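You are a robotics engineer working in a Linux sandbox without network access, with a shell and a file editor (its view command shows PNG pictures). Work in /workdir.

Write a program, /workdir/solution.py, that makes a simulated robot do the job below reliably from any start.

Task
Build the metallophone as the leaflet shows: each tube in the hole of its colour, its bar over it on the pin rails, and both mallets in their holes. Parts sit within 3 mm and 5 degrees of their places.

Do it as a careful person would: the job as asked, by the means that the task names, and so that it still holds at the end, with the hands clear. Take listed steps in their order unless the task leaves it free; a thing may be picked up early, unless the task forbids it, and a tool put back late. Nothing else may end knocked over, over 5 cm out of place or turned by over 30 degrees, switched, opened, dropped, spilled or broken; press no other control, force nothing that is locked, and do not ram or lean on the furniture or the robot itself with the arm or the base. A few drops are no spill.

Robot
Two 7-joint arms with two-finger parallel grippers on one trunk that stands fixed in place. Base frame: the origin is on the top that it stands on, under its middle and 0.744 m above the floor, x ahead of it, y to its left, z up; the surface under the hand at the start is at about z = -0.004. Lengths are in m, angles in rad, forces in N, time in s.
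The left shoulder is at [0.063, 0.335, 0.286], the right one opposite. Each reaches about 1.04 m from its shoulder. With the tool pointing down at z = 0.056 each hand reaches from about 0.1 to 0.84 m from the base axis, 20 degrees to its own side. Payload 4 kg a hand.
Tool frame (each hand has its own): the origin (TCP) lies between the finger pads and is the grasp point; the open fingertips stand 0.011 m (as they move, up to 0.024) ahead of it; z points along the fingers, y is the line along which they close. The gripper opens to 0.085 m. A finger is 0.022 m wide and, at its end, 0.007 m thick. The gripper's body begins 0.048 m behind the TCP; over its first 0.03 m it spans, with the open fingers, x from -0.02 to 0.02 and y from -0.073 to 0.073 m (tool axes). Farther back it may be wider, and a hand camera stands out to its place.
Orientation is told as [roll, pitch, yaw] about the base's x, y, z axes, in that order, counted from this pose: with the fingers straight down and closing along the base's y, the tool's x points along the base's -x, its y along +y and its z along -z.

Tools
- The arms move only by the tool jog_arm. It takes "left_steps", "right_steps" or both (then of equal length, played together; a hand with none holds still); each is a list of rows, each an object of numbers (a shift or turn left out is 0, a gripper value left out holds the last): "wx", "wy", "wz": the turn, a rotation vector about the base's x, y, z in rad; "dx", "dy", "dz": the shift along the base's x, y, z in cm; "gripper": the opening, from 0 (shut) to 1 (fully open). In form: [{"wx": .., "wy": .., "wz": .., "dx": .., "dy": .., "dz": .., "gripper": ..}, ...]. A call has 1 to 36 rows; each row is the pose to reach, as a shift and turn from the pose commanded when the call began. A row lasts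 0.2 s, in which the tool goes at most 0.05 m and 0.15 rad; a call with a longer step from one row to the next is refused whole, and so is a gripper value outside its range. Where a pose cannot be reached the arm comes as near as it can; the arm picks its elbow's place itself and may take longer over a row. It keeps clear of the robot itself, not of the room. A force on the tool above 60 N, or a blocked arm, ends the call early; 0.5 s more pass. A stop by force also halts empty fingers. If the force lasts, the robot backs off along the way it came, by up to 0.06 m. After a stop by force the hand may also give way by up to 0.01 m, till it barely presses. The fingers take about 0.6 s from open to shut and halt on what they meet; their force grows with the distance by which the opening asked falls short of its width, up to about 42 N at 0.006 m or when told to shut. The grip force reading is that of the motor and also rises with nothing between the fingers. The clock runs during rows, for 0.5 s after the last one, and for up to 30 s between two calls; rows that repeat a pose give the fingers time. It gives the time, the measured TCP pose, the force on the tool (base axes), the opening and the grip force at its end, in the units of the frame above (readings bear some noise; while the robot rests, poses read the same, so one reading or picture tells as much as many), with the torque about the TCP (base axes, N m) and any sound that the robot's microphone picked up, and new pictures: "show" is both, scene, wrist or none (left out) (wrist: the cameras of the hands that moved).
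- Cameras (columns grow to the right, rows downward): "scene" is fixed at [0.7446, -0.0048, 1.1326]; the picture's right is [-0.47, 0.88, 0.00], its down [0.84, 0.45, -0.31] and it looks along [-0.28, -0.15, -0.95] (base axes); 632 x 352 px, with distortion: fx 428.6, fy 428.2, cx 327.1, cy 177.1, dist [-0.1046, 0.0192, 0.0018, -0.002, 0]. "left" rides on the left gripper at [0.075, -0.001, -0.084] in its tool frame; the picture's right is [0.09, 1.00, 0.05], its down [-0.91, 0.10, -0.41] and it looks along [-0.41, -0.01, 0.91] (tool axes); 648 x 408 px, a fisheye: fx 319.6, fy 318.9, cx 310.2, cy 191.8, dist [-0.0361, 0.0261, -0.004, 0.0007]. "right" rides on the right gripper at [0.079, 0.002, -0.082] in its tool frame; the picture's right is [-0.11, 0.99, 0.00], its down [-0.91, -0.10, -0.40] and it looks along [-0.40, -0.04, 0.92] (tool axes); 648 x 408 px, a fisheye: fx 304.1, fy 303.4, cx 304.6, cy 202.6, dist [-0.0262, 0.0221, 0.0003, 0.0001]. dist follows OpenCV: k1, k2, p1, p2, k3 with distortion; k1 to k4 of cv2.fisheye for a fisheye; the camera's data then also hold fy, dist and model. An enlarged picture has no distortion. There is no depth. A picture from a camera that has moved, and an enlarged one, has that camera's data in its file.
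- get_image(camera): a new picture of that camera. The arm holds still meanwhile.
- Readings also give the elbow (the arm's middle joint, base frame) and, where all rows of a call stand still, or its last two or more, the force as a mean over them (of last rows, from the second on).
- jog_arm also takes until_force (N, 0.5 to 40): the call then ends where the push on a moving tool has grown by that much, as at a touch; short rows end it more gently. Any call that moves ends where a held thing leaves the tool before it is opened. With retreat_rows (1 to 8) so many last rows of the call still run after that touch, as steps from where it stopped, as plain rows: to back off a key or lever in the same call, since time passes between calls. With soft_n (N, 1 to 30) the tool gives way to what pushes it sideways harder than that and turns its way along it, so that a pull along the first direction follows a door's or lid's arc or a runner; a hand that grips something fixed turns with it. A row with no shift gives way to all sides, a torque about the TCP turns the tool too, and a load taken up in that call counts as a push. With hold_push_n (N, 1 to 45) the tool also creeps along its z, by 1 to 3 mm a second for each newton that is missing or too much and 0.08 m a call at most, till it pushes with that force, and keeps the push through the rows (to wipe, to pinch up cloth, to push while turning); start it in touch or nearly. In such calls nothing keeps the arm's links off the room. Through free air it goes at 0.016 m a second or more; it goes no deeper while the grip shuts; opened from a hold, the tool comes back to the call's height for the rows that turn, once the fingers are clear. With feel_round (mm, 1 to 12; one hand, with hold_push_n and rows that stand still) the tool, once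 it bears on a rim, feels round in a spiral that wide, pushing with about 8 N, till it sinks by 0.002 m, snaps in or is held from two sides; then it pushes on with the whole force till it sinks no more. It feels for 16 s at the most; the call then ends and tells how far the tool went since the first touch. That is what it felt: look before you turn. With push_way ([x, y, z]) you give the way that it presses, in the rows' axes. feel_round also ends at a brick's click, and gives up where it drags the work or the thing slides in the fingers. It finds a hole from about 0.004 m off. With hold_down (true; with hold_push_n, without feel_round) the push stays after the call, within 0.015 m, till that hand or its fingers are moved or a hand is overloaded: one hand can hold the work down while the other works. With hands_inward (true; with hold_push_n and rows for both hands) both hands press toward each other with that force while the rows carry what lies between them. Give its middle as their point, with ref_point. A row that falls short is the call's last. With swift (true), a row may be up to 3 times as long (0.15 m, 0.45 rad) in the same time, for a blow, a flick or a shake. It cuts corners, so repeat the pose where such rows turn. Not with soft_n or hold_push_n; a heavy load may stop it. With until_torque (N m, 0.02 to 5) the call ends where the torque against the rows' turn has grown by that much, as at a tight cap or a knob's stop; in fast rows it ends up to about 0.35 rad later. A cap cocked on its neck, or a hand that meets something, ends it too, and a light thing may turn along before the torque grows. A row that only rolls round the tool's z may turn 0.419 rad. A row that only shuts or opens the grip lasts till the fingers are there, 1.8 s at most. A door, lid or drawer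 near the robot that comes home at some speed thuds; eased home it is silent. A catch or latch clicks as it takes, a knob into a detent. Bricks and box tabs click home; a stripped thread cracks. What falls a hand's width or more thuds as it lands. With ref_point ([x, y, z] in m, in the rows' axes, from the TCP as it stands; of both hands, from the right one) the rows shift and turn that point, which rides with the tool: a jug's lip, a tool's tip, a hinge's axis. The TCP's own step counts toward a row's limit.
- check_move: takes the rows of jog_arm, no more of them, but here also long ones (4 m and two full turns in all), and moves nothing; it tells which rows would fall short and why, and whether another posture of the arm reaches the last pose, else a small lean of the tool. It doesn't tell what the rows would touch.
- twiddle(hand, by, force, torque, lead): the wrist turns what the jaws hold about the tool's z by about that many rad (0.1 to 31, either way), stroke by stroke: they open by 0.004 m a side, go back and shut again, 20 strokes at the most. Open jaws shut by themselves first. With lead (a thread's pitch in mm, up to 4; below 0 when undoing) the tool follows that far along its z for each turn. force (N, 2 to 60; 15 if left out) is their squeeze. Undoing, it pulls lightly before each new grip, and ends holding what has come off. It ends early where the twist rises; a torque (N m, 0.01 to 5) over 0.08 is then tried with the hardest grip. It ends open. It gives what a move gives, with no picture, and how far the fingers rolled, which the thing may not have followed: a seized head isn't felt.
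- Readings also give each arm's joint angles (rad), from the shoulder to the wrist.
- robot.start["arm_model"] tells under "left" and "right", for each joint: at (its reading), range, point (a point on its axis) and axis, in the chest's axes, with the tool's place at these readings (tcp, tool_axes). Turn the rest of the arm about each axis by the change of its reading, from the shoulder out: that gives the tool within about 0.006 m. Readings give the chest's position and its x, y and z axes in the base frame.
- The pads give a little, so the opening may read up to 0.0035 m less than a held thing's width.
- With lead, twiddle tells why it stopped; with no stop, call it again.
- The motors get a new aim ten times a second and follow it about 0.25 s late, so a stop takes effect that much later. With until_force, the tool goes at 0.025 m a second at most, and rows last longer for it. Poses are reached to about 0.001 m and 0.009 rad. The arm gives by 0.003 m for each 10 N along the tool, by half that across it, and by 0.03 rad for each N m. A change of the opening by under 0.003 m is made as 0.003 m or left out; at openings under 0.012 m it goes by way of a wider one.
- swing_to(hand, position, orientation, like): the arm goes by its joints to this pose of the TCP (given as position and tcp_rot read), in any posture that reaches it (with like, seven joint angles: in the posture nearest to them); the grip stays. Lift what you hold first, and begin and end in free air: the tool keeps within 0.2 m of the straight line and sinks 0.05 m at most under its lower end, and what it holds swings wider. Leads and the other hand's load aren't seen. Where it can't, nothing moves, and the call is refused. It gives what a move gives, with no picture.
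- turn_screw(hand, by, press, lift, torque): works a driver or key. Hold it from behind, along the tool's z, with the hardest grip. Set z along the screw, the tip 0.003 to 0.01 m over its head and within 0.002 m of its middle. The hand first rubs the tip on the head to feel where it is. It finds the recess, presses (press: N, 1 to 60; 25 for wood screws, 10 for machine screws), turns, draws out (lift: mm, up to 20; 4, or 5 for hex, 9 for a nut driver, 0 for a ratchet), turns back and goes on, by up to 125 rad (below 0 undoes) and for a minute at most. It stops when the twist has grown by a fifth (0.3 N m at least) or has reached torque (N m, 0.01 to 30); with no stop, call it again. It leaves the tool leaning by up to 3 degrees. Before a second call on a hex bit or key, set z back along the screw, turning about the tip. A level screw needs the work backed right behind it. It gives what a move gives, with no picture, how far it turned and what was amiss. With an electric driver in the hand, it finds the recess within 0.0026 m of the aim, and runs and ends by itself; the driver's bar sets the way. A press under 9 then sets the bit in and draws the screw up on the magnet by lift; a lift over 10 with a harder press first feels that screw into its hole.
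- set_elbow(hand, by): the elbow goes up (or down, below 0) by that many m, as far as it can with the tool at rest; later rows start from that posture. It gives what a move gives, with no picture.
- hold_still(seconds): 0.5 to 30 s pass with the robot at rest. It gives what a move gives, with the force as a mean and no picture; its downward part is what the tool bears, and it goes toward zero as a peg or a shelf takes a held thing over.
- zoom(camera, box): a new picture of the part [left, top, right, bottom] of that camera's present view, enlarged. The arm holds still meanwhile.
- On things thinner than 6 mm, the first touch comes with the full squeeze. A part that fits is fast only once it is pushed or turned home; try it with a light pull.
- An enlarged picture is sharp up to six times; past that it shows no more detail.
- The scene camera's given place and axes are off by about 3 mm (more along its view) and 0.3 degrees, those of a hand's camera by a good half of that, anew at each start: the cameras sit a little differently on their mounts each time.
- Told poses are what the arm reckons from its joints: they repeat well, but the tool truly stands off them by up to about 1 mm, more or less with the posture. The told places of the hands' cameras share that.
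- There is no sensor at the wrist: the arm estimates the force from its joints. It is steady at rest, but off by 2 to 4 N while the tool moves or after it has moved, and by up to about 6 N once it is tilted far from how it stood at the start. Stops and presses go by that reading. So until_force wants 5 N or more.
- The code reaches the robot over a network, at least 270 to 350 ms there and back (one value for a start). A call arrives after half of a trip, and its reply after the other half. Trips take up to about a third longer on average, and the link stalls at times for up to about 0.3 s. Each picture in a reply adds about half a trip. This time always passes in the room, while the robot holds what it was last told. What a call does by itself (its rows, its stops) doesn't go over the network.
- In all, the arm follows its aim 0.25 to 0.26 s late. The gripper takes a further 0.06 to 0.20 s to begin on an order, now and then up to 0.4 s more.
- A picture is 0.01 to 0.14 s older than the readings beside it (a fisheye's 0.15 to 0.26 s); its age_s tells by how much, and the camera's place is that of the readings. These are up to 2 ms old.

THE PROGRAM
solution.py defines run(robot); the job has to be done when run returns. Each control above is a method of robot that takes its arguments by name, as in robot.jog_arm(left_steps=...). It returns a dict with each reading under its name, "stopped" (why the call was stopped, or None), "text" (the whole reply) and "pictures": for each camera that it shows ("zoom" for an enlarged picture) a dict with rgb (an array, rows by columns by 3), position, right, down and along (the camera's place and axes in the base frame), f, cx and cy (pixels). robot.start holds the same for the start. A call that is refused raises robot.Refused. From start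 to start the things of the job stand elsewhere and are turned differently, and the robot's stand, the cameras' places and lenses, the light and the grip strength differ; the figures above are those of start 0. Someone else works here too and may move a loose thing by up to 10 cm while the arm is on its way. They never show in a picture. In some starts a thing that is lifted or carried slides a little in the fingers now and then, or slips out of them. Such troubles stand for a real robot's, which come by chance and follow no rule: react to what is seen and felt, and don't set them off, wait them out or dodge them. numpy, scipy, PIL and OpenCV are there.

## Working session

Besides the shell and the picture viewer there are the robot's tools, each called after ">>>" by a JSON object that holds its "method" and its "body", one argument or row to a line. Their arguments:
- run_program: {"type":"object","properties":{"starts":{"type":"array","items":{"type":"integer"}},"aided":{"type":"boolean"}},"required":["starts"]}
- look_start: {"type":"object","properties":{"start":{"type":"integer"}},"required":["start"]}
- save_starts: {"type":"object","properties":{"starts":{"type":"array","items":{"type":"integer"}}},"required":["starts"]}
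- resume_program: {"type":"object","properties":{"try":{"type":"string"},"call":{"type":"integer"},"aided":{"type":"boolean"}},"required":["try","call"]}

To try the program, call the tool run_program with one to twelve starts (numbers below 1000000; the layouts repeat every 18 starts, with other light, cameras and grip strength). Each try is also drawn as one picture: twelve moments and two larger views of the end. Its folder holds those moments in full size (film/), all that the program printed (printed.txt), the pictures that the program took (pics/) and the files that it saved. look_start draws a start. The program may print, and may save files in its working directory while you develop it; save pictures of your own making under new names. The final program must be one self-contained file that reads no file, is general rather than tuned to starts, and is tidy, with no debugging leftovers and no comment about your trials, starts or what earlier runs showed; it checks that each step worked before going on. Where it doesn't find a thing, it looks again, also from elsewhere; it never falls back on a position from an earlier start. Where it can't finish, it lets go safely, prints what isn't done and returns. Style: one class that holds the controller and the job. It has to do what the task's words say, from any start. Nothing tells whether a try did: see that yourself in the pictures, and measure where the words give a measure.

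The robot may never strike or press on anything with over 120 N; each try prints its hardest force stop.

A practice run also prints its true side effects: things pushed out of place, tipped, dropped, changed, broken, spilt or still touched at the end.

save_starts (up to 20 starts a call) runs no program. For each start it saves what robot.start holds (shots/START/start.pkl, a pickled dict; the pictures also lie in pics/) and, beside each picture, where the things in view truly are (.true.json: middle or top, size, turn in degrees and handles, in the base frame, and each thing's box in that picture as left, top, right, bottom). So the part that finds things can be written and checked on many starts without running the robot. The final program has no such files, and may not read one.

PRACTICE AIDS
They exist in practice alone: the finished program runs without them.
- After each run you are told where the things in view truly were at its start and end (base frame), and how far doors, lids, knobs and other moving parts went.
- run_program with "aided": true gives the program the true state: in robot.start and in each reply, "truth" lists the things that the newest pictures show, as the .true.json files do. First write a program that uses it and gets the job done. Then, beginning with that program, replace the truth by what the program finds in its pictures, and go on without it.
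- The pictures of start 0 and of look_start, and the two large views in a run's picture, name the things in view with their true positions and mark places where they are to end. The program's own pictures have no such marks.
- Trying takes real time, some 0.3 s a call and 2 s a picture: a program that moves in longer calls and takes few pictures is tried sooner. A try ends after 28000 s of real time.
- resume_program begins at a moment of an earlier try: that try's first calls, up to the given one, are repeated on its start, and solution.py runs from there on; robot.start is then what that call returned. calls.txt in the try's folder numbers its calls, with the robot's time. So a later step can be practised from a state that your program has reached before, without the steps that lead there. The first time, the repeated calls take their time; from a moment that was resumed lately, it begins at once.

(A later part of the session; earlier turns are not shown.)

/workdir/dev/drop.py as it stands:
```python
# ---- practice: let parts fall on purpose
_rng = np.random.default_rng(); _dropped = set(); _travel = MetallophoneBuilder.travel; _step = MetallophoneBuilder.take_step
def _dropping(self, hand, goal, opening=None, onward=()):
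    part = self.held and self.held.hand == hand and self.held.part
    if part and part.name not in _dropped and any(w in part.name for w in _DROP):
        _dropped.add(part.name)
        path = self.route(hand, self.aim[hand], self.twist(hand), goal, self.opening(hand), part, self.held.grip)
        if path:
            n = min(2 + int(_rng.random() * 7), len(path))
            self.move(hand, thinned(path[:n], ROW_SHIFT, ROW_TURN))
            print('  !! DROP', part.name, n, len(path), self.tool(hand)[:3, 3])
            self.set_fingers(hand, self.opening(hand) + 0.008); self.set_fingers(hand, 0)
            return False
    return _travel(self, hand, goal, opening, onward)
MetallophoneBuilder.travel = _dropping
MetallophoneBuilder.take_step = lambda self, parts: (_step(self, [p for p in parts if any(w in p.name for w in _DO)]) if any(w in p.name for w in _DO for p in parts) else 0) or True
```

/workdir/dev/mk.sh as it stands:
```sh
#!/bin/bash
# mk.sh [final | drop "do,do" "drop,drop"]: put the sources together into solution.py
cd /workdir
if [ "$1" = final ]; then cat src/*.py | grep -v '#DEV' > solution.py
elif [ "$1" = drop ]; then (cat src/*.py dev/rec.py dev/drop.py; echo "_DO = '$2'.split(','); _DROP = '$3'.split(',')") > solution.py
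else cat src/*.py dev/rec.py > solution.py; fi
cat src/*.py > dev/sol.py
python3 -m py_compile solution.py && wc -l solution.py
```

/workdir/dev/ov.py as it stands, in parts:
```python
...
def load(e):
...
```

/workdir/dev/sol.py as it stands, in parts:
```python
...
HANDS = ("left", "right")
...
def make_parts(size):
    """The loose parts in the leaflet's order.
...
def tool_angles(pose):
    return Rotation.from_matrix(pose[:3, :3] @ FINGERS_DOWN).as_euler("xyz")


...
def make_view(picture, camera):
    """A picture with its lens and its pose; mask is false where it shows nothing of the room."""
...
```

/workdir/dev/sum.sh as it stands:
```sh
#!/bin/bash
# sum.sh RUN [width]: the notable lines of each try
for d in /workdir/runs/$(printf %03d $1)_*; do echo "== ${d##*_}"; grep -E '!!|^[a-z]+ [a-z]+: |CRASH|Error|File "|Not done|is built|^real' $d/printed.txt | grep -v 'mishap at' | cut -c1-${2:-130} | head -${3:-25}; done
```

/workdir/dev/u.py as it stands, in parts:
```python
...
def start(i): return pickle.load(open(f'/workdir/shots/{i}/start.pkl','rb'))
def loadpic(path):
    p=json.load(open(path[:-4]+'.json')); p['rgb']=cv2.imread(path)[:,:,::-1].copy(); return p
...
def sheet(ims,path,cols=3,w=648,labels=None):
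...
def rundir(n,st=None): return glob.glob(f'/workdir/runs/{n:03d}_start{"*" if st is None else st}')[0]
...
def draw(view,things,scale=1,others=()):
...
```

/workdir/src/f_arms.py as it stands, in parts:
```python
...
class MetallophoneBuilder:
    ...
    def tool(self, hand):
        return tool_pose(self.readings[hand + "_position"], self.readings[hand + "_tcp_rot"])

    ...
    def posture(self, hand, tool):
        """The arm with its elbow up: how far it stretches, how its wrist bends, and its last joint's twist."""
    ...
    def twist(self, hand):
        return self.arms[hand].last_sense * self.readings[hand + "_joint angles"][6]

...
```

```bash
cd /workdir && cp -r src src_034 && dev/mk.sh final && cp solution.py final_034.py && dev/mk.sh drop "tube" "tube"
```

```text
1925 solution.py
2017 solution.py
```

>>> {"method": "run_program", "body": {
  "starts": [182,183,184,185,186,188,189,190,191,194]
}}

```text
start 182: the program ran to its end; ended at 2089 s after 993 calls; force stops 0; side effects: none; picture: runs/035_start182/film.png
truly, at the start (base frame, m): red resonator tube middle [0.33, -0.065, 0.037], turned 74.0 degrees; red tone bar middle [0.562, -0.075, 0.011], turned -2.0 degrees; orange resonator tube middle [0.27, 0.593, 0.032], turned 92.0 degrees; orange tone bar middle [0.512, 0.661, 0.011], turned 177.0 degrees; yellow resonator tube middle [0.328, -0.128, 0.028], turned 51.0 degrees; yellow tone bar middle [0.507, -0.068, 0.011], turned -10.0 degrees; green resonator tube middle [0.135, 0.625, 0.026], turned 133.0 degrees; green tone bar middle [0.345, 0.605, 0.011], turned 15.0 degrees; teal resonator tube middle [0.179, 0.424, 0.023], turned 65.0 degrees; teal tone bar middle [0.456, 0.642, 0.011], turned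 4.0 degrees; blue resonator tube middle [0.311, 0.012, 0.02], turned 64.0 degrees; blue tone bar middle [0.627, -0.082, 0.011], turned 2.0 degrees; purple resonator tube middle [0.189, 0.524, 0.017], turned 110.0 degrees; purple tone bar middle [0.394, 0.622, 0.011], turned -172.0 degrees; pink resonator tube middle [0.359, -0.195, 0.016], turned 71.0 degrees; pink tone bar middle [0.445, -0.058, 0.011], turned -174.0 degrees
truly, at the end (base frame, m): red resonator tube middle [0.402, 0.115, 0.065], turned 77.0 degrees; red tone bar middle [0.562, -0.075, 0.011], turned -2.0 degrees; orange resonator tube middle [0.396, 0.151, 0.07], turned 26.0 degrees; orange tone bar middle [0.512, 0.661, 0.011], turned 177.0 degrees; yellow resonator tube middle [0.389, 0.188, 0.074], turned 37.0 degrees; yellow tone bar middle [0.507, -0.068, 0.011], turned -10.0 degrees; green resonator tube middle [0.383, 0.225, 0.076], turned 44.0 degrees; green tone bar middle [0.345, 0.605, 0.011], turned 15.0 degrees; teal resonator tube middle [0.377, 0.262, 0.079], turned -46.0 degrees; teal tone bar middle [0.456, 0.642, 0.011], turned 4.0 degrees; blue resonator tube middle [0.37, 0.298, 0.082], turned 127.0 degrees; blue tone bar middle [0.627, -0.082, 0.011], turned 2.0 degrees; purple resonator tube middle [0.364, 0.335, 0.085], turned -104.0 degrees; purple tone bar middle [0.394, 0.622, 0.011], turned -172.0 degrees; pink resonator tube middle [0.358, 0.371, 0.086], turned 151.0 degrees; pink tone bar middle [0.445, -0.058, 0.011], turned -174.0 degrees

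start 183: the simulator could not run this start; take another

start 184: the simulator could not run this start; take another

start 185: the simulator could not run this start; take another

start 186: the simulator could not run this start; take another

start 188: the simulator could not run this start; take another

start 189: the simulator could not run this start; take another

start 190: the simulator could not run this start; take another

start 191: the simulator could not run this start; take another

start 194: the simulator could not run this start; take another
```

```bash
cd /workdir; ls -d runs/035*; df -h /workdir /tmp | cat; du -sh runs; free -m | head -2; dev/sum.sh 35 110 60 | grep -v 'follow\|slipped\|heard\|DROP'
```

```text
runs/035_start182
runs/035_start183
runs/035_start184
runs/035_start185
runs/035_start186
runs/035_start188
runs/035_start189
runs/035_start190
runs/035_start191
runs/035_start194
Filesystem      Size  Used Avail Use% Mounted on
/dev/vda        252G   16G   66G  20% /
/dev/vda        252G   16G   66G  20% /
14G	runs
               total        used        free      shared  buff/cache   available
Mem:            3984         407        3269          13         588        3576
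== start182
green tube: what was taken for it is something else
   !! no route
  !! 568 right hand out of reach, approached as far as the arm can: row 6 (row 6: the arm would meet the other
   !! no route
   !! no route
The metallophone is built.
real 5947 cpu 1030 calls 994
== start183
red tube: what was taken for it is something else
red tube: what was taken for it is something else
red tube: what was taken for it is something else
red tube: it is nowhere to be seen
red tube: it is nowhere to be seen
== start184
== start185
red tube: the fingers did not close on it
  !! stopped 379 stopped in row 14 (right hand): the force on the tool changed by as much as was asked; the co
== start186
green tube: what was taken for it is something else
green tube: what was taken for it is something else
green tube: what was taken for it is something else
green tube: it is nowhere to be seen
green tube: it is nowhere to be seen
teal tube: it is nowhere to be seen
== start188
red tube: neither hand can take it
red tube: neither hand can take it
red tube: neither hand can take it
red tube: neither hand can take it
red tube: neither hand can take it
  !! stopped 499 stopped in row 4 (right hand): the force on the tool changed by as much as was asked; the com
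  !! stopped 500 stopped in row 5 (right hand): the force on the tool changed by as much as was asked; the com
== start189
green tube: neither hand can take it
green tube: neither hand can take it
green tube: neither hand can take it
green tube: neither hand can take it
== start190
   !! check right hand would fall short: row 4, 5, 6, 7, 8, 9, 10, 11, 12, 13, 14, 15, 16 (row 4: joint 6, 7 a
   !! check right hand would fall short: row 3, 4, 5, 6, 7, 8, 9, 10, 11, 12, 13, 14 (row 3: joint 6, 7 at its
  !! 517 right hand out of reach, approached as far as the arm can: row 1
  !! stopped 643 stopped in row 14 (right hand): the force on the tool changed by as much as was asked; the co
== start191
  !! stopped 260 stopped in row 14 (left hand): the force on the tool changed by as much as was asked; the com
   !! check left hand would fall short: row 16, 17, 18 (row 16: the arm would meet the robot's body; short by 
yellow tube: the arm could not get there
   !! check left hand would fall short: row 16, 17, 18, 19, 20 (row 16: the arm would meet the robot's body; s
yellow tube: the arm could not get there
   !! check left hand would fall short: row 11, 12, 13, 14, 15 (row 11: the arm would meet the robot's body; s
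yellow tube: the arm could not get there
   !! check left hand would fall short: row 18, 19, 20 (row 18: the arm would meet the robot's body; short by 
yellow tube: the arm could not get there
   !! check right hand would fall short: row 15, 16, 17, 18 (row 15: the arm would meet the other arm; short b
yellow tube: the arm could not get there
   !! check left hand would fall short: row 25, 26, 27, 28, 29, 30 (row 25: the arm would meet the robot's bod
yellow tube: the arm could not get there
yellow tube: neither hand can take it
yellow tube: neither hand can take it
yellow tube: neither hand can take it
== start194
blue tube: the arm could not get there
blue tube: the arm could not get there
```

```bash
cd /workdir && for s in 183 184 186 188 189 191 194; do echo $s $(ls runs/035_start$s | grep -v keep_ | tr '\n' ' ') keeps $(ls runs/035_start$s | grep -c keep_) pics $(ls runs/035_start$s/pics 2>/dev/null | wc -l) drops $(grep -c DROP runs/035_start$s/printed.txt); done; ls -la --time-style=full-iso runs/035_start18[34]/printed.txt; tail -3 runs/035_start184/printed.txt | cut -c1-200; cat dev/k.py; ls runs/035_start183/pics | tail -3
```

```text
183 pics printed.txt solution.py keeps 16 pics 444 drops 3
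184 pics printed.txt solution.py keeps 25 pics 256 drops 2
186 pics printed.txt solution.py keeps 21 pics 560 drops 5
188 pics printed.txt solution.py keeps 28 pics 514 drops 4
189 pics printed.txt solution.py keeps 22 pics 466 drops 4
191 pics printed.txt solution.py keeps 30 pics 396 drops 3
194 pics printed.txt solution.py keeps 32 pics 504 drops 6
-rw-r--r-- 1 agent agent 22190 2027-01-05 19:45:20.761361390 +0000 runs/035_start183/printed.txt
-rw-r--r-- 1 agent agent  6847 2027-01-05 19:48:57.609370537 +0000 runs/035_start184/printed.txt
   examine 0.74 [-0.4, -1.5, -0.4] [-42, 9, 17]
   judge orange tube off 319.9 0.74 z -90.6 tilt 1.521
orange tube left 1374.3 495 (11, 0.032, -1.0)
# kept(run,start,call): builder and views as kept by the recorder
from ov import *
import time,io,contextlib
MetallophoneBuilder.show=MetallophoneBuilder.keep=lambda*a:0
MetallophoneBuilder.note=lambda s,w,sc,c:print('   %s %.2f'%(w,sc),(c[0]*1000).round(1),(c[1]*1000).round())
def kept(n,st,k,what='*'):
    run=rundir(n,st);f=min(f for f in glob.glob(f'{run}/keep_*_{what}.pkl') if int(f.split('keep_')[1][:4])>=k);k=int(f.split('keep_')[1][:4])
    label,state,cams,vs=pickle.load(open(f,'rb'));r=Replay(run);b=MetallophoneBuilder(Record(start=r.start,log=[]));arms=b.arms;vars(b).update(state);b.arms=arms
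    for c,(e,bal) in cams.items(): b.cameras[c].error,b.cameras[c].balance=e,bal
    for e in r.log[:k]:
        if isinstance(e[2],dict): b.readings.update(e[2])
    for p,q in zip(b.parts,make_parts(b.size)):
        vars(p).update({a:v for a,v in vars(q).items() if a not in vars(p) or a not in('pose','score','seated','seat','disturbed','last_seen','doubted','searches')})
    views=[]
    for call,cam,pose,mask,bal in vs:
        v=make_view(list(r.reply(call)['pictures'].values())[0],cam);v.pose=pose;v.balance=bal;v.mask=np.unpackbits(mask)[:v.mask.size].reshape(v.mask.shape);views.append(v)
    b.P={p.name:p for p in b.parts};b.label=label;b.call=k
    return b,views
def quiet(): return contextlib.redirect_stdout(io.StringIO())
650_zoom.png
657_zoom.json
657_zoom.png
```

```bash
cd /workdir && cat dev/ov.py dev/u.py | cut -c1-220; cat runs/035_start183/pics/657_zoom.json | tr -d ' \n' | cut -c1-600; echo; ls shots | tr '\n' ' '
```

```text
import sys
from u import *
from sol import *
def shown(run):
    r=Replay(run);out={}
    for k,label,cam,pose,mask,size,fp,things,held in pickle.load(open(run+'/shown.pkl','rb')): out[k]=(r,k,label,cam,pose,mask,size,fp,things,held)
    return out
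def load(e):
    r,k,label,cam,pose,mask,size,fp,things,held=e
    v=make_view(list(r.reply(k)['pictures'].values())[0],cam);v.pose=pose;v.mask=np.unpackbits(mask)[:v.mask.size].reshape(v.mask.shape)
    b=MetallophoneBuilder(Record(start=r.start));b.size=size;b.frame=Record(shape=frame_shape(size),pose=fp);b.parts=make_parts(size);b.table=fp[2,3]-FRAME_HEIGHT*size
    for e in r.log[:k]:
        if isinstance(e[2],dict): b.readings.update(e[2])
    for p in b.parts: p.pose,p.seated=things[p.name]
    v.balance=np.array([1.2,1.25,1.4],np.float32);b.P={p.name:p for p in b.parts}
    return b,v,f'{k} {label} {held or ""}'
if __name__=='__main__':
    S=shown(rundir(int(sys.argv[1]),int(sys.argv[2])))
    if len(sys.argv)==3: print([(k,e[2][0]) for k,e in S.items()]);exit()
    ims=[];labs=[]
    for k in map(int,sys.argv[3].split(',')):
        b,v,l=load(S[min(j for j in S if j>=k)]);im=draw(v,[])
        for t in [b.frame]+b.parts:
            if t.pose is not None:
                o=draw(v,[(t.shape,t.pose)],others=b.bodies(t));m=(o==(0,255,255)).all(2);im[m]=o[m]
        ims.append(im);labs.append(l)
    sheet(ims,'../v/s.png',int(sys.argv[4]) if len(sys.argv)>4 else 2,int(sys.argv[5]) if len(sys.argv)>5 else 648,labs)
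import json,glob,pickle,numpy as np,cv2
def truth(i):
    T={}
    for c in ['scene','left','right']:
        for t in json.load(open(f'/workdir/shots/{i}/pics/000_{c}.true.json'))['things']: T[t['name']]=t
    return T
def start(i): return pickle.load(open(f'/workdir/shots/{i}/start.pkl','rb'))
def loadpic(path):
    p=json.load(open(path[:-4]+'.json')); p['rgb']=cv2.imread(path)[:,:,::-1].copy(); return p
def ray(p,uv):
    uv=np.array(uv,float).reshape(-1,1,2)
    K=np.array([[p['f'],0,p['cx']],[0,p.get('fy',p['f']),p['cy']],[0,0,1]])
    m=p.get('model')
    if m=='fisheye': n=cv2.fisheye.undistortPoints(uv,K,np.array(p['dist'],float))
    else: n=cv2.undistortPoints(uv,K,np.array(p.get('dist',[0,0,0,0,0]),float))
    n=n.reshape(-1,2); R=np.array([p['right'],p['down'],p['along']],float)
    d=np.c_[n,np.ones(len(n))]@R
    return d/np.linalg.norm(d,axis=1)[:,None]
def onz(p,uv,z):
    d=ray(p,uv); o=np.array(p['position']); return o+d*((z-o[2])/d[:,2])[:,None]
def tri(obs):
    A=np.zeros((3,3));b=np.zeros(3)
    for p,uv in obs:
        d=ray(p,uv)[0];M=np.eye(3)-np.outer(d,d);A+=M;b+=M@np.array(p['position'])
    return np.linalg.solve(A,b)
def sheet(ims,path,cols=3,w=648,labels=None):
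    out=[]
    for k,im in enumerate(ims):
        im=np.ascontiguousarray(im)
        if im.ndim==2: im=np.dstack([im]*3)
        im=cv2.resize(im,(w,int(round(im.shape[0]*w/im.shape[1]))),interpolation=cv2.INTER_AREA if w<im.shape[1] else cv2.INTER_CUBIC)
        if labels is not None: cv2.putText(im,str(labels[k]),(4,16),0,0.55,(255,255,255),1)
        out.append(im)
    rows=[]
    for i in range(0,len(out),cols):
        r=out[i:i+cols];h=max(x.shape[0] for x in r)
        r=[np.pad(x,((0,h-x.shape[0]),(0,0),(0,0))) for x in r]+[np.zeros((h,w,3),np.uint8)]*(cols-len(r))
        rows.append(np.hstack(r))
    cv2.imwrite(path,np.vstack(rows)[:,:,::-1])
class Done(Exception): pass
class Replay:
    class Refused(Exception): pass
    def __init__(s,run):
        s.dir=run; s.log=pickle.load(open(run+'/log.pkl','rb')); s.at=0
        fs=sorted([f for f in glob.glob(run+'/pics/*.png') if '/000_' not in f],key=lambda f:int(f.split('/')[-1].split('_')[0]))
        s.files={}; k=0
        for i,e in enumerate(s.log):
            if i and isinstance(e[2],dict):
                for c in e[2]['pictures']: s.files[i,c]=fs[k]; k+=1
        for c in s.log[0][2]['pictures']: s.files[0,c]=f'{run}/pics/000_{c}.png'
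        s.start=s.reply(0)
    def reply(s,i):
        r=dict(s.log[i][2]); r['pictures']={c:dict(p,rgb=cv2.imread(s.files[i,c])[:,:,::-1].copy()) for c,p in r['pictures'].items()}
        return r
    def __getattr__(s,name):
        def call(**kw):
            s.at+=1
            if s.at>=len(s.log): raise Done('end of log')
            if s.log[s.at][0]!=name: raise Done(f'diverged at {s.at}: {name} vs {s.log[s.at][0]}')
            if isinstance(s.log[s.at][2],str): raise s.Refused(s.log[s.at][2])
            return s.reply(s.at)
        return call
SURVEYS={int(d.split('start')[-1]):d for d in glob.glob('/workdir/runs/00[56]_*')}
SURVEYS=dict(sorted(SURVEYS.items()))
def rundir(n,st=None): return glob.glob(f'/workdir/runs/{n:03d}_start{"*" if st is None else st}')[0]
np.set_printoptions(precision=4,suppress=True,linewidth=200)
def draw(view,things,scale=1,others=()):
    import sol
    im=np.clip(view.rgb*1.3*(0.5+0.5*view.mask[...,None]),0,255).astype(np.uint8)
    if scale!=1: im=cv2.resize(im,None,fx=scale,fy=scale,interpolation=cv2.INTER_CUBIC)
    for shape,pose in things:
        if pose is None: continue
        d=np.linalg.norm(pose[:3,3]-view.pose[:3,3])/view.focal[0]/scale
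        p,_=sol.outline(view,shape,pose,others,d*3.5)
        for q in (sol.project(view,sol.carry(pose,p))+.5)*scale-.5:
            x,y=int(round(q[0])),int(round(q[1]))
            if 0<=x<im.shape[1] and 0<=y<im.shape[0]: im[y,x]=(0,255,255)
    return im
def old_survey(i):
    """builder + views from the first survey runs"""
    import sol
    r=Replay(SURVEYS[i]); b=sol.MetallophoneBuilder(r); wide=[];close=[]
    for k,e in enumerate(r.log):
        if k==0 or isinstance(e[2],str): continue
        if e[0] in('get_image','zoom'):
            r.at=k-1
            v=b.look(e[1]['camera'],None if e[0]=='get_image' else np.array([[.4,0,0]]))
            (wide if e[0]=='get_image' else close).append(v)
        else: b.readings.update(e[2])
    return b,wide[0],wide[1:],close
def calibrated(i):
    b,scene,wide,close=old_survey(i)
    b.size,b.frame,b.table,err=pickle.load(open(f'/workdir/dev/cal{i}.pkl','rb'))
    import sol
    b.frame.shape=sol.frame_shape(b.size)
    for n in err: b.cameras[n].error=err[n]
    for v in wide+close+[scene]: b.corrected(v)
    return b,scene,wide,close
def true_pose(t,size):
    import sol
    if 'tube' in t['name']:
        n=list(sol.COLOURS).index(t['name'].split()[0])
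        return sol.place(np.add(t['centre'],[0,0,(sol.TUBE_LENGTHS[n]-sol.COLLAR_HEIGHT)/2*size]))
    return sol.place(t['centre'],[0,0,np.radians(t['yaw']+90)])
def crop(view,things,pts,size=300,others=()):
    import sol
    px=sol.project(view,pts)
    if px.min()<-900: return None
    lo,hi=px.min(0),px.max(0);c=(lo+hi)/2;r=max((hi-lo).max()/2*1.15,8)
    if not(0<c[0]<view.rgb.shape[1] and 0<c[1]<view.rgb.shape[0]): return None
    k=size/(2*r);M=np.array([[k,0,size/2-k*c[0]],[0,k,size/2-k*c[1]]])
    im=cv2.warpAffine(np.clip(view.rgb*1.4*(0.6+0.4*view.mask[...,None]),0,255).astype(np.uint8),M,(size,size),flags=cv2.INTER_CUBIC)
    for shape,pose in things:
        d=np.linalg.norm(pose[:3,3]-view.pose[:3,3])/view.focal[0]/k
        p,_=sol.outline(view,shape,pose,others,d*4)
        for q in sol.project(view,sol.carry(pose,p))*k+M[:,2]:
            x,y=int(round(q[0])),int(round(q[1]))
            if 0<=x<size and 0<=y<size: im[y,x]=(0,255,255)
    return im
{"position":[0.3572,-0.0613,0.191],"right":[0.8826,-0.4691,0.0313],"down":[-0.4314,-0.7815,0.4508],"along":[-0.187,-0.4113,-0.8921],"f":1281.3,"cx":448.6,"cy":341.0,"age_s":0.225}

0 1 10 1001 11 12 123456 13 14 15 16 17 18 2 3 36 4 5 5002 6 7 77777 8 9 
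```

>>> {"method": "save_starts", "body": {
  "starts": [183,184,185,186,188,189,190,191,194]
}}

```text
shots/183: start.pkl, pics/000_scene.true.json, pics/000_right.true.json, pics/000_left.true.json
shots/184: start.pkl, pics/000_scene.true.json, pics/000_right.true.json, pics/000_left.true.json
shots/185: start.pkl, pics/000_scene.true.json, pics/000_right.true.json, pics/000_left.true.json
shots/186: start.pkl, pics/000_scene.true.json, pics/000_right.true.json, pics/000_left.true.json
shots/188: start.pkl, pics/000_scene.true.json, pics/000_right.true.json, pics/000_left.true.json
shots/189: start.pkl, pics/000_scene.true.json, pics/000_right.true.json, pics/000_left.true.json
shots/190: start.pkl, pics/000_scene.true.json, pics/000_right.true.json, pics/000_left.true.json
shots/191: start.pkl, pics/000_scene.true.json, pics/000_right.true.json, pics/000_left.true.json
shots/194: start.pkl, pics/000_scene.true.json, pics/000_right.true.json, pics/000_left.true.json
```

```bash
cd /workdir/dev && cat > k2.py <<'E'
# cut(run,start,call): like kept, for tries that left no log
from k import *
import os
def cut(n,st,k,what='*'):
    run=rundir(n,st);f=min(f for f in glob.glob(f'{run}/keep_*_{what}.pkl') if int(f.split('keep_')[1][:4])>=k);k=int(f.split('keep_')[1][:4])
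    label,state,cams,vs=pickle.load(open(f,'rb'));b=MetallophoneBuilder(Record(start=start(st),log=[]));arms=b.arms;vars(b).update(state);b.arms=arms
    for c,(e,bal) in cams.items(): b.cameras[c].error,b.cameras[c].balance=e,bal
    for h in HANDS:
        b.readings[h+'_position']=b.aim[h][:3,3];b.readings[h+'_tcp_rot']=tool_angles(b.aim[h])
        b.readings[h+'_joint angles']=[0]*6+[b.posture(h,b.aim[h]).twist*b.arms[h].last_sense]
    for p,q in zip(b.parts,make_parts(b.size)):
        vars(p).update({a:v for a,v in vars(q).items() if a not in vars(p) or a not in('pose','score','seated','seat','disturbed','last_seen','doubted','searches')})
    t=os.path.getmtime(f);files=sorted((g for g in glob.glob(run+'/pics/*.json') if os.path.getmtime(g)<=t),key=os.path.getmtime,reverse=True)[:60]
    J=[json.load(open(g)) for g in files];views=[]
    for call,cam,pose,mask,bal in vs:
        told=pose@inv(b.cameras[cam].error)
        g=files[int(np.argmin([round(norm(told[:3,3]-j['position'])+norm(told[:3,2]-j['along']),3) for j in J]))]
        v=make_view(loadpic(g[:-5]+'.png'),cam);v.pose=pose;v.balance=bal;v.mask=np.unpackbits(mask)[:v.mask.size].reshape(v.mask.shape);v.file=g;views.append(v)
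    b.P={p.name:p for p in b.parts};b.label=label;b.call=k
    return b,views
E
cd ..; for s in 183 186; do echo == $s; ls runs/035_start$s | grep keep_ | sed 's/keep_0//;s/.pkl//' | tr '\n' ' '; echo; grep -E 'DROP|found [a-z]|mishap|^[a-z]+ tube' runs/035_start$s/printed.txt | cut -c1-140 | head -36; done
```

```text
== 183
132_around 141_examine 192_around 201_examine 255_around 264_examine 315_around 368_around 429_around 439_examine 439_relay 465_examine 550_around 559_examine 559_relay 580_examine 
red tube right 112.5 68 (0, 0.029, -0.98)
  !! DROP red tube 5 38 [0.2504 0.3631 0.1854]
red tube: it slipped out of the fingers
  !! mishap at 77
   found red tube 0.49 (array([0.4023, 0.0409, 0.0843]), array([-0.0962,  0.1654,  0.9815]))
red tube: what was taken for it is something else
  !! mishap at 141
   found red tube 0.45 (array([0.2524, 0.3521, 0.0081]), array([ 0.2092,  0.8472, -0.4884]))
red tube: what was taken for it is something else
  !! mishap at 201
   found red tube 0.37 (array([0.4067, 0.0441, 0.0848]), array([0.0589, 0.1316, 0.9895]))
red tube: what was taken for it is something else
  !! mishap at 264
   found red tube 0.3 None
red tube: it is nowhere to be seen
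  !! mishap at 315
   found red tube 0.3 None
red tube: it is nowhere to be seen
  !! mishap at 368
orange tube left 680.2 368 (0, 0.029, -1.0)
  !! DROP orange tube 4 27 [ 0.3377 -0.0914  0.1566]
orange tube: it slipped out of the fingers
  !! mishap at 378
   found red tube 0.3 None
   found orange tube 0.56 (array([ 0.4029, -0.0582,  0.0077]), array([-0.0149,  0.9988,  0.0473]))
orange tube left 849.4 439 (14, 0.023, -0.89)
orange tube right 939.5 465 (0, 0.029, -1.0)
yellow tube left 974.9 486 (0, 0.029, -1.0)
  !! DROP yellow tube 4 42 [ 0.3396 -0.2482  0.1493]
yellow tube: it slipped out of the fingers
  !! mishap at 498
   found red tube 0.3 None
   found yellow tube 0.74 (array([ 0.3275, -0.3243,  0.0077]), array([-0.0569,  0.9971,  0.0508]))
yellow tube right 1123.2 559 (15, 0.029, -0.7)
yellow tube right 1196.5 580 (0, 0.029, -1.0)
green tube left 1239.2 603 (0, 0.029, -1.0)
== 186
129_around 139_examine 223_around 232_examine 232_relay 253_examine 253_relay 275_examine 373_around 382_examine 382_relay 405_examine 487_around 496_examine 547_around 556_examine 609_around 618_examine 670_around 722_around 788_around 
red tube right 102.9 68 (0, 0.029, -1.0)
  !! DROP red tube 2 28 [ 0.59   -0.4474  0.1232]
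red tube: it slipped out of the fingers
  !! mishap at 77
   found red tube 0.75 (array([ 0.5902, -0.4468,  0.0665]), array([ 0.0073, -0.0013,  1.    ]))
red tube right 250.5 139 (0, 0.029, -1.0)
orange tube right 286.1 161 (0, 0.029, -1.0)
  !! DROP orange tube 8 38 [ 0.6974 -0.4869  0.2152]
orange tube: it slipped out of the fingers
  !! mishap at 170
   found orange tube 0.7 (array([ 0.7851, -0.4673,  0.0057]), array([0.2177, 0.9746, 0.0518]))
orange tube right 419.4 232 (16, 0.023, -1.0)
orange tube right 488.7 253 (14, 0.023, -0.89)
orange tube right 564.4 275 (0, 0.029, -1.0)
yellow tube right 625.4 313 (0, 0.029, -0.98)
  !! DROP yellow tube 5 56 [0.0865 0.0301 0.1657]
yellow tube: it slipped out of the fingers
  !! mishap at 322
   found yellow tube 0.68 (array([0.1652, 0.0132, 0.0056]), array([-0.0785,  0.995 ,  0.0619]))
yellow tube left 769.5 382 (15, 0.029, -0.8)
yellow tube right 849.1 405 (0, 0.029, -1.0)
green tube right 883.7 427 (0, 0.029, -1.0)
  !! DROP green tube 7 30 [ 0.4852 -0.3822  0.2022]
green tube: it slipped out of the fingers
  !! mishap at 436
   found green tube 0.46 (array([ 0.6333, -0.2833,  0.0058]), array([0.0112, 0.9984, 0.0561]))
green tube: what was taken for it is something else
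  !! mishap at 496
   found green tube 0.37 (array([ 0.633 , -0.2834,  0.0055]), array([0.0048, 0.9985, 0.0547]))
green tube: what was taken for it is something else
  !! mishap at 556
   found green tube 0.3 (array([ 0.6333, -0.2834,  0.0059]), array([0.0718, 0.9957, 0.0581]))
green tube: what was taken for it is something else
  !! mishap at 618
   found green tube 0.3 None
green tube: it is nowhere to be seen
```

```bash
cd /workdir/dev && cat > /tmp/a.py <<'E'
from k2 import *
ims=[];L=[]
for st,k,what,idx in((183,132,'around',[12]),(186,487,'around',[12]),(186,788,'around',[12]),(186,496,'examine',[1]),(188,100,'examine',[1]),(189,480,'examine',[1]),(191,400,'examine',[1])):
    b,V=cut(35,st,k,what)
    for i in idx: ims.append(draw(V[i],[]));L.append(f'{st} {b.call} {b.label}')
    if what=='examine':
        p=b.P[b.label[8:]];print(st,b.label,p.pose[:3,3],p.pose[:3,2],'in frame',(inv(b.frame.pose)@p.pose)[:3,3])
sheet(ims,'../v/s.png',3,632,L)
E
PYTHONPATH=. python3 /tmp/a.py
```

```text
Traceback (most recent call last):
  File "/tmp/a.py", line 1, in <module>
    from k2 import *
  File "/workdir/dev/k2.py", line 2, in <module>
    from k import *
  File "/workdir/dev/k.py", line 2, in <module>
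    from ov import *
  File "/workdir/dev/ov.py", line 2, in <module>
    from u import *
  File "/workdir/dev/u.py", line 1, in <module>
    import json,glob,pickle,numpy as np,cv2
ModuleNotFoundError: No module named 'cv2'
```

```bash
cd /workdir/dev && cp /tmp/a.py t80.py && python3 t80.py
```

```text
Traceback (most recent call last):
  File "/workdir/dev/t80.py", line 4, in <module>
    b,V=cut(35,st,k,what)
        ~~~^^^^^^^^^^^^^^
  File "/workdir/dev/k2.py", line 18, in cut
    v=make_view(loadpic(g[:-5]+'.png'),cam);v.pose=pose;v.balance=bal;v.mask=np.unpackbits(mask)[:v.mask.size].reshape(v.mask.shape);v.file=g;views.append(v)
                                                                             ~~~~~~~~~~~~~~~~~~~~~~~~~~~~~~~~~~~~~~~~~^^^^^^^^^^^^^^
ValueError: cannot reshape array of size 264384 into shape (648,648)
```

```bash
cd /workdir/runs/035_start183; ls -l --time-style=full-iso keep_0132* pics/1[2-5]*.json | awk '{print substr($7,1,8),$9}' | tr '\n' ';'
```

```text
17:57:13 keep_0132_around.pkl;00:00:00 pics/124_right.json;00:00:00 pics/128_right.json;00:00:00 pics/131_right.json;00:00:00 pics/135_right.json;00:00:00 pics/139_right.json;00:00:00 pics/143_right.json;00:00:00 pics/147_scene.json;00:00:00 pics/148_zoom.json;00:00:00 pics/149_zoom.json;00:00:00 pics/150_zoom.json;00:00:00 pics/151_zoom.json;00:00:00 pics/152_zoom.json;00:00:00 pics/153_zoom.json;00:00:00 pics/154_zoom.json;00:00:00 pics/155_zoom.json;00:00:00 pics/156_zoom.json;
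```

```bash
cd /workdir/dev && python3 - <<'E'
s=open('k2.py').read()
a=s.index("    t=os.path.getmtime");b=s.index("        v=make_view")
s=s[:a]+'''    files=sorted(glob.glob(run+'/pics/*.json'),key=lambda g:int(g.split('/')[-1].split('_')[0]));files=[g for g in files if 'true' not in g]
    J=np.array([(j:=json.load(open(g)))['position']+j['along'] for g in files]);views=[]
    if vs:
        W=np.array([np.r_[(t:=pose@inv(b.cameras[cam].error))[:3,3],t[:3,2]] for _,cam,pose,_,_ in vs])
        if label=='around':
            nth=sorted(glob.glob(run+'/keep_*around.pkl')).index(f)
            at=[i-12 for i,g in enumerate(files[:-8]) if 'scene' in g and all('zoom' in h for h in files[i+1:i+10])][nth]
        else: at=int(np.argmin([abs(J[i:i+len(W)]-W).sum() for i in range(len(J)-len(W)+1)]))
    for (call,cam,pose,mask,bal),g in zip(vs,files[at:] if vs else []):
'''+s[b:]
open('k2.py','w').write(s)
E
python3 t80.py
```

```text
186 examine green tube [ 0.6333 -0.2833  0.0058] [ 0.9611 -0.2703  0.0561] in frame [-0.2357 -0.0153 -0.0822]
188 examine red tube [ 0.21   -0.0498 -0.0003] [ 0.0027 -0.0004 -1.    ] in frame [ 0.2523  0.1002 -0.0896]
189 examine green tube [-0.0451 -0.0673  0.0134] [-0.9994  0.0154  0.0297] in frame [ 0.3581  0.2795 -0.0883]
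191 examine yellow tube [0.0905 0.2673 0.0102] [-0.923  -0.3811  0.0529] in frame [ 0.2746  0.2699 -0.0903]
```

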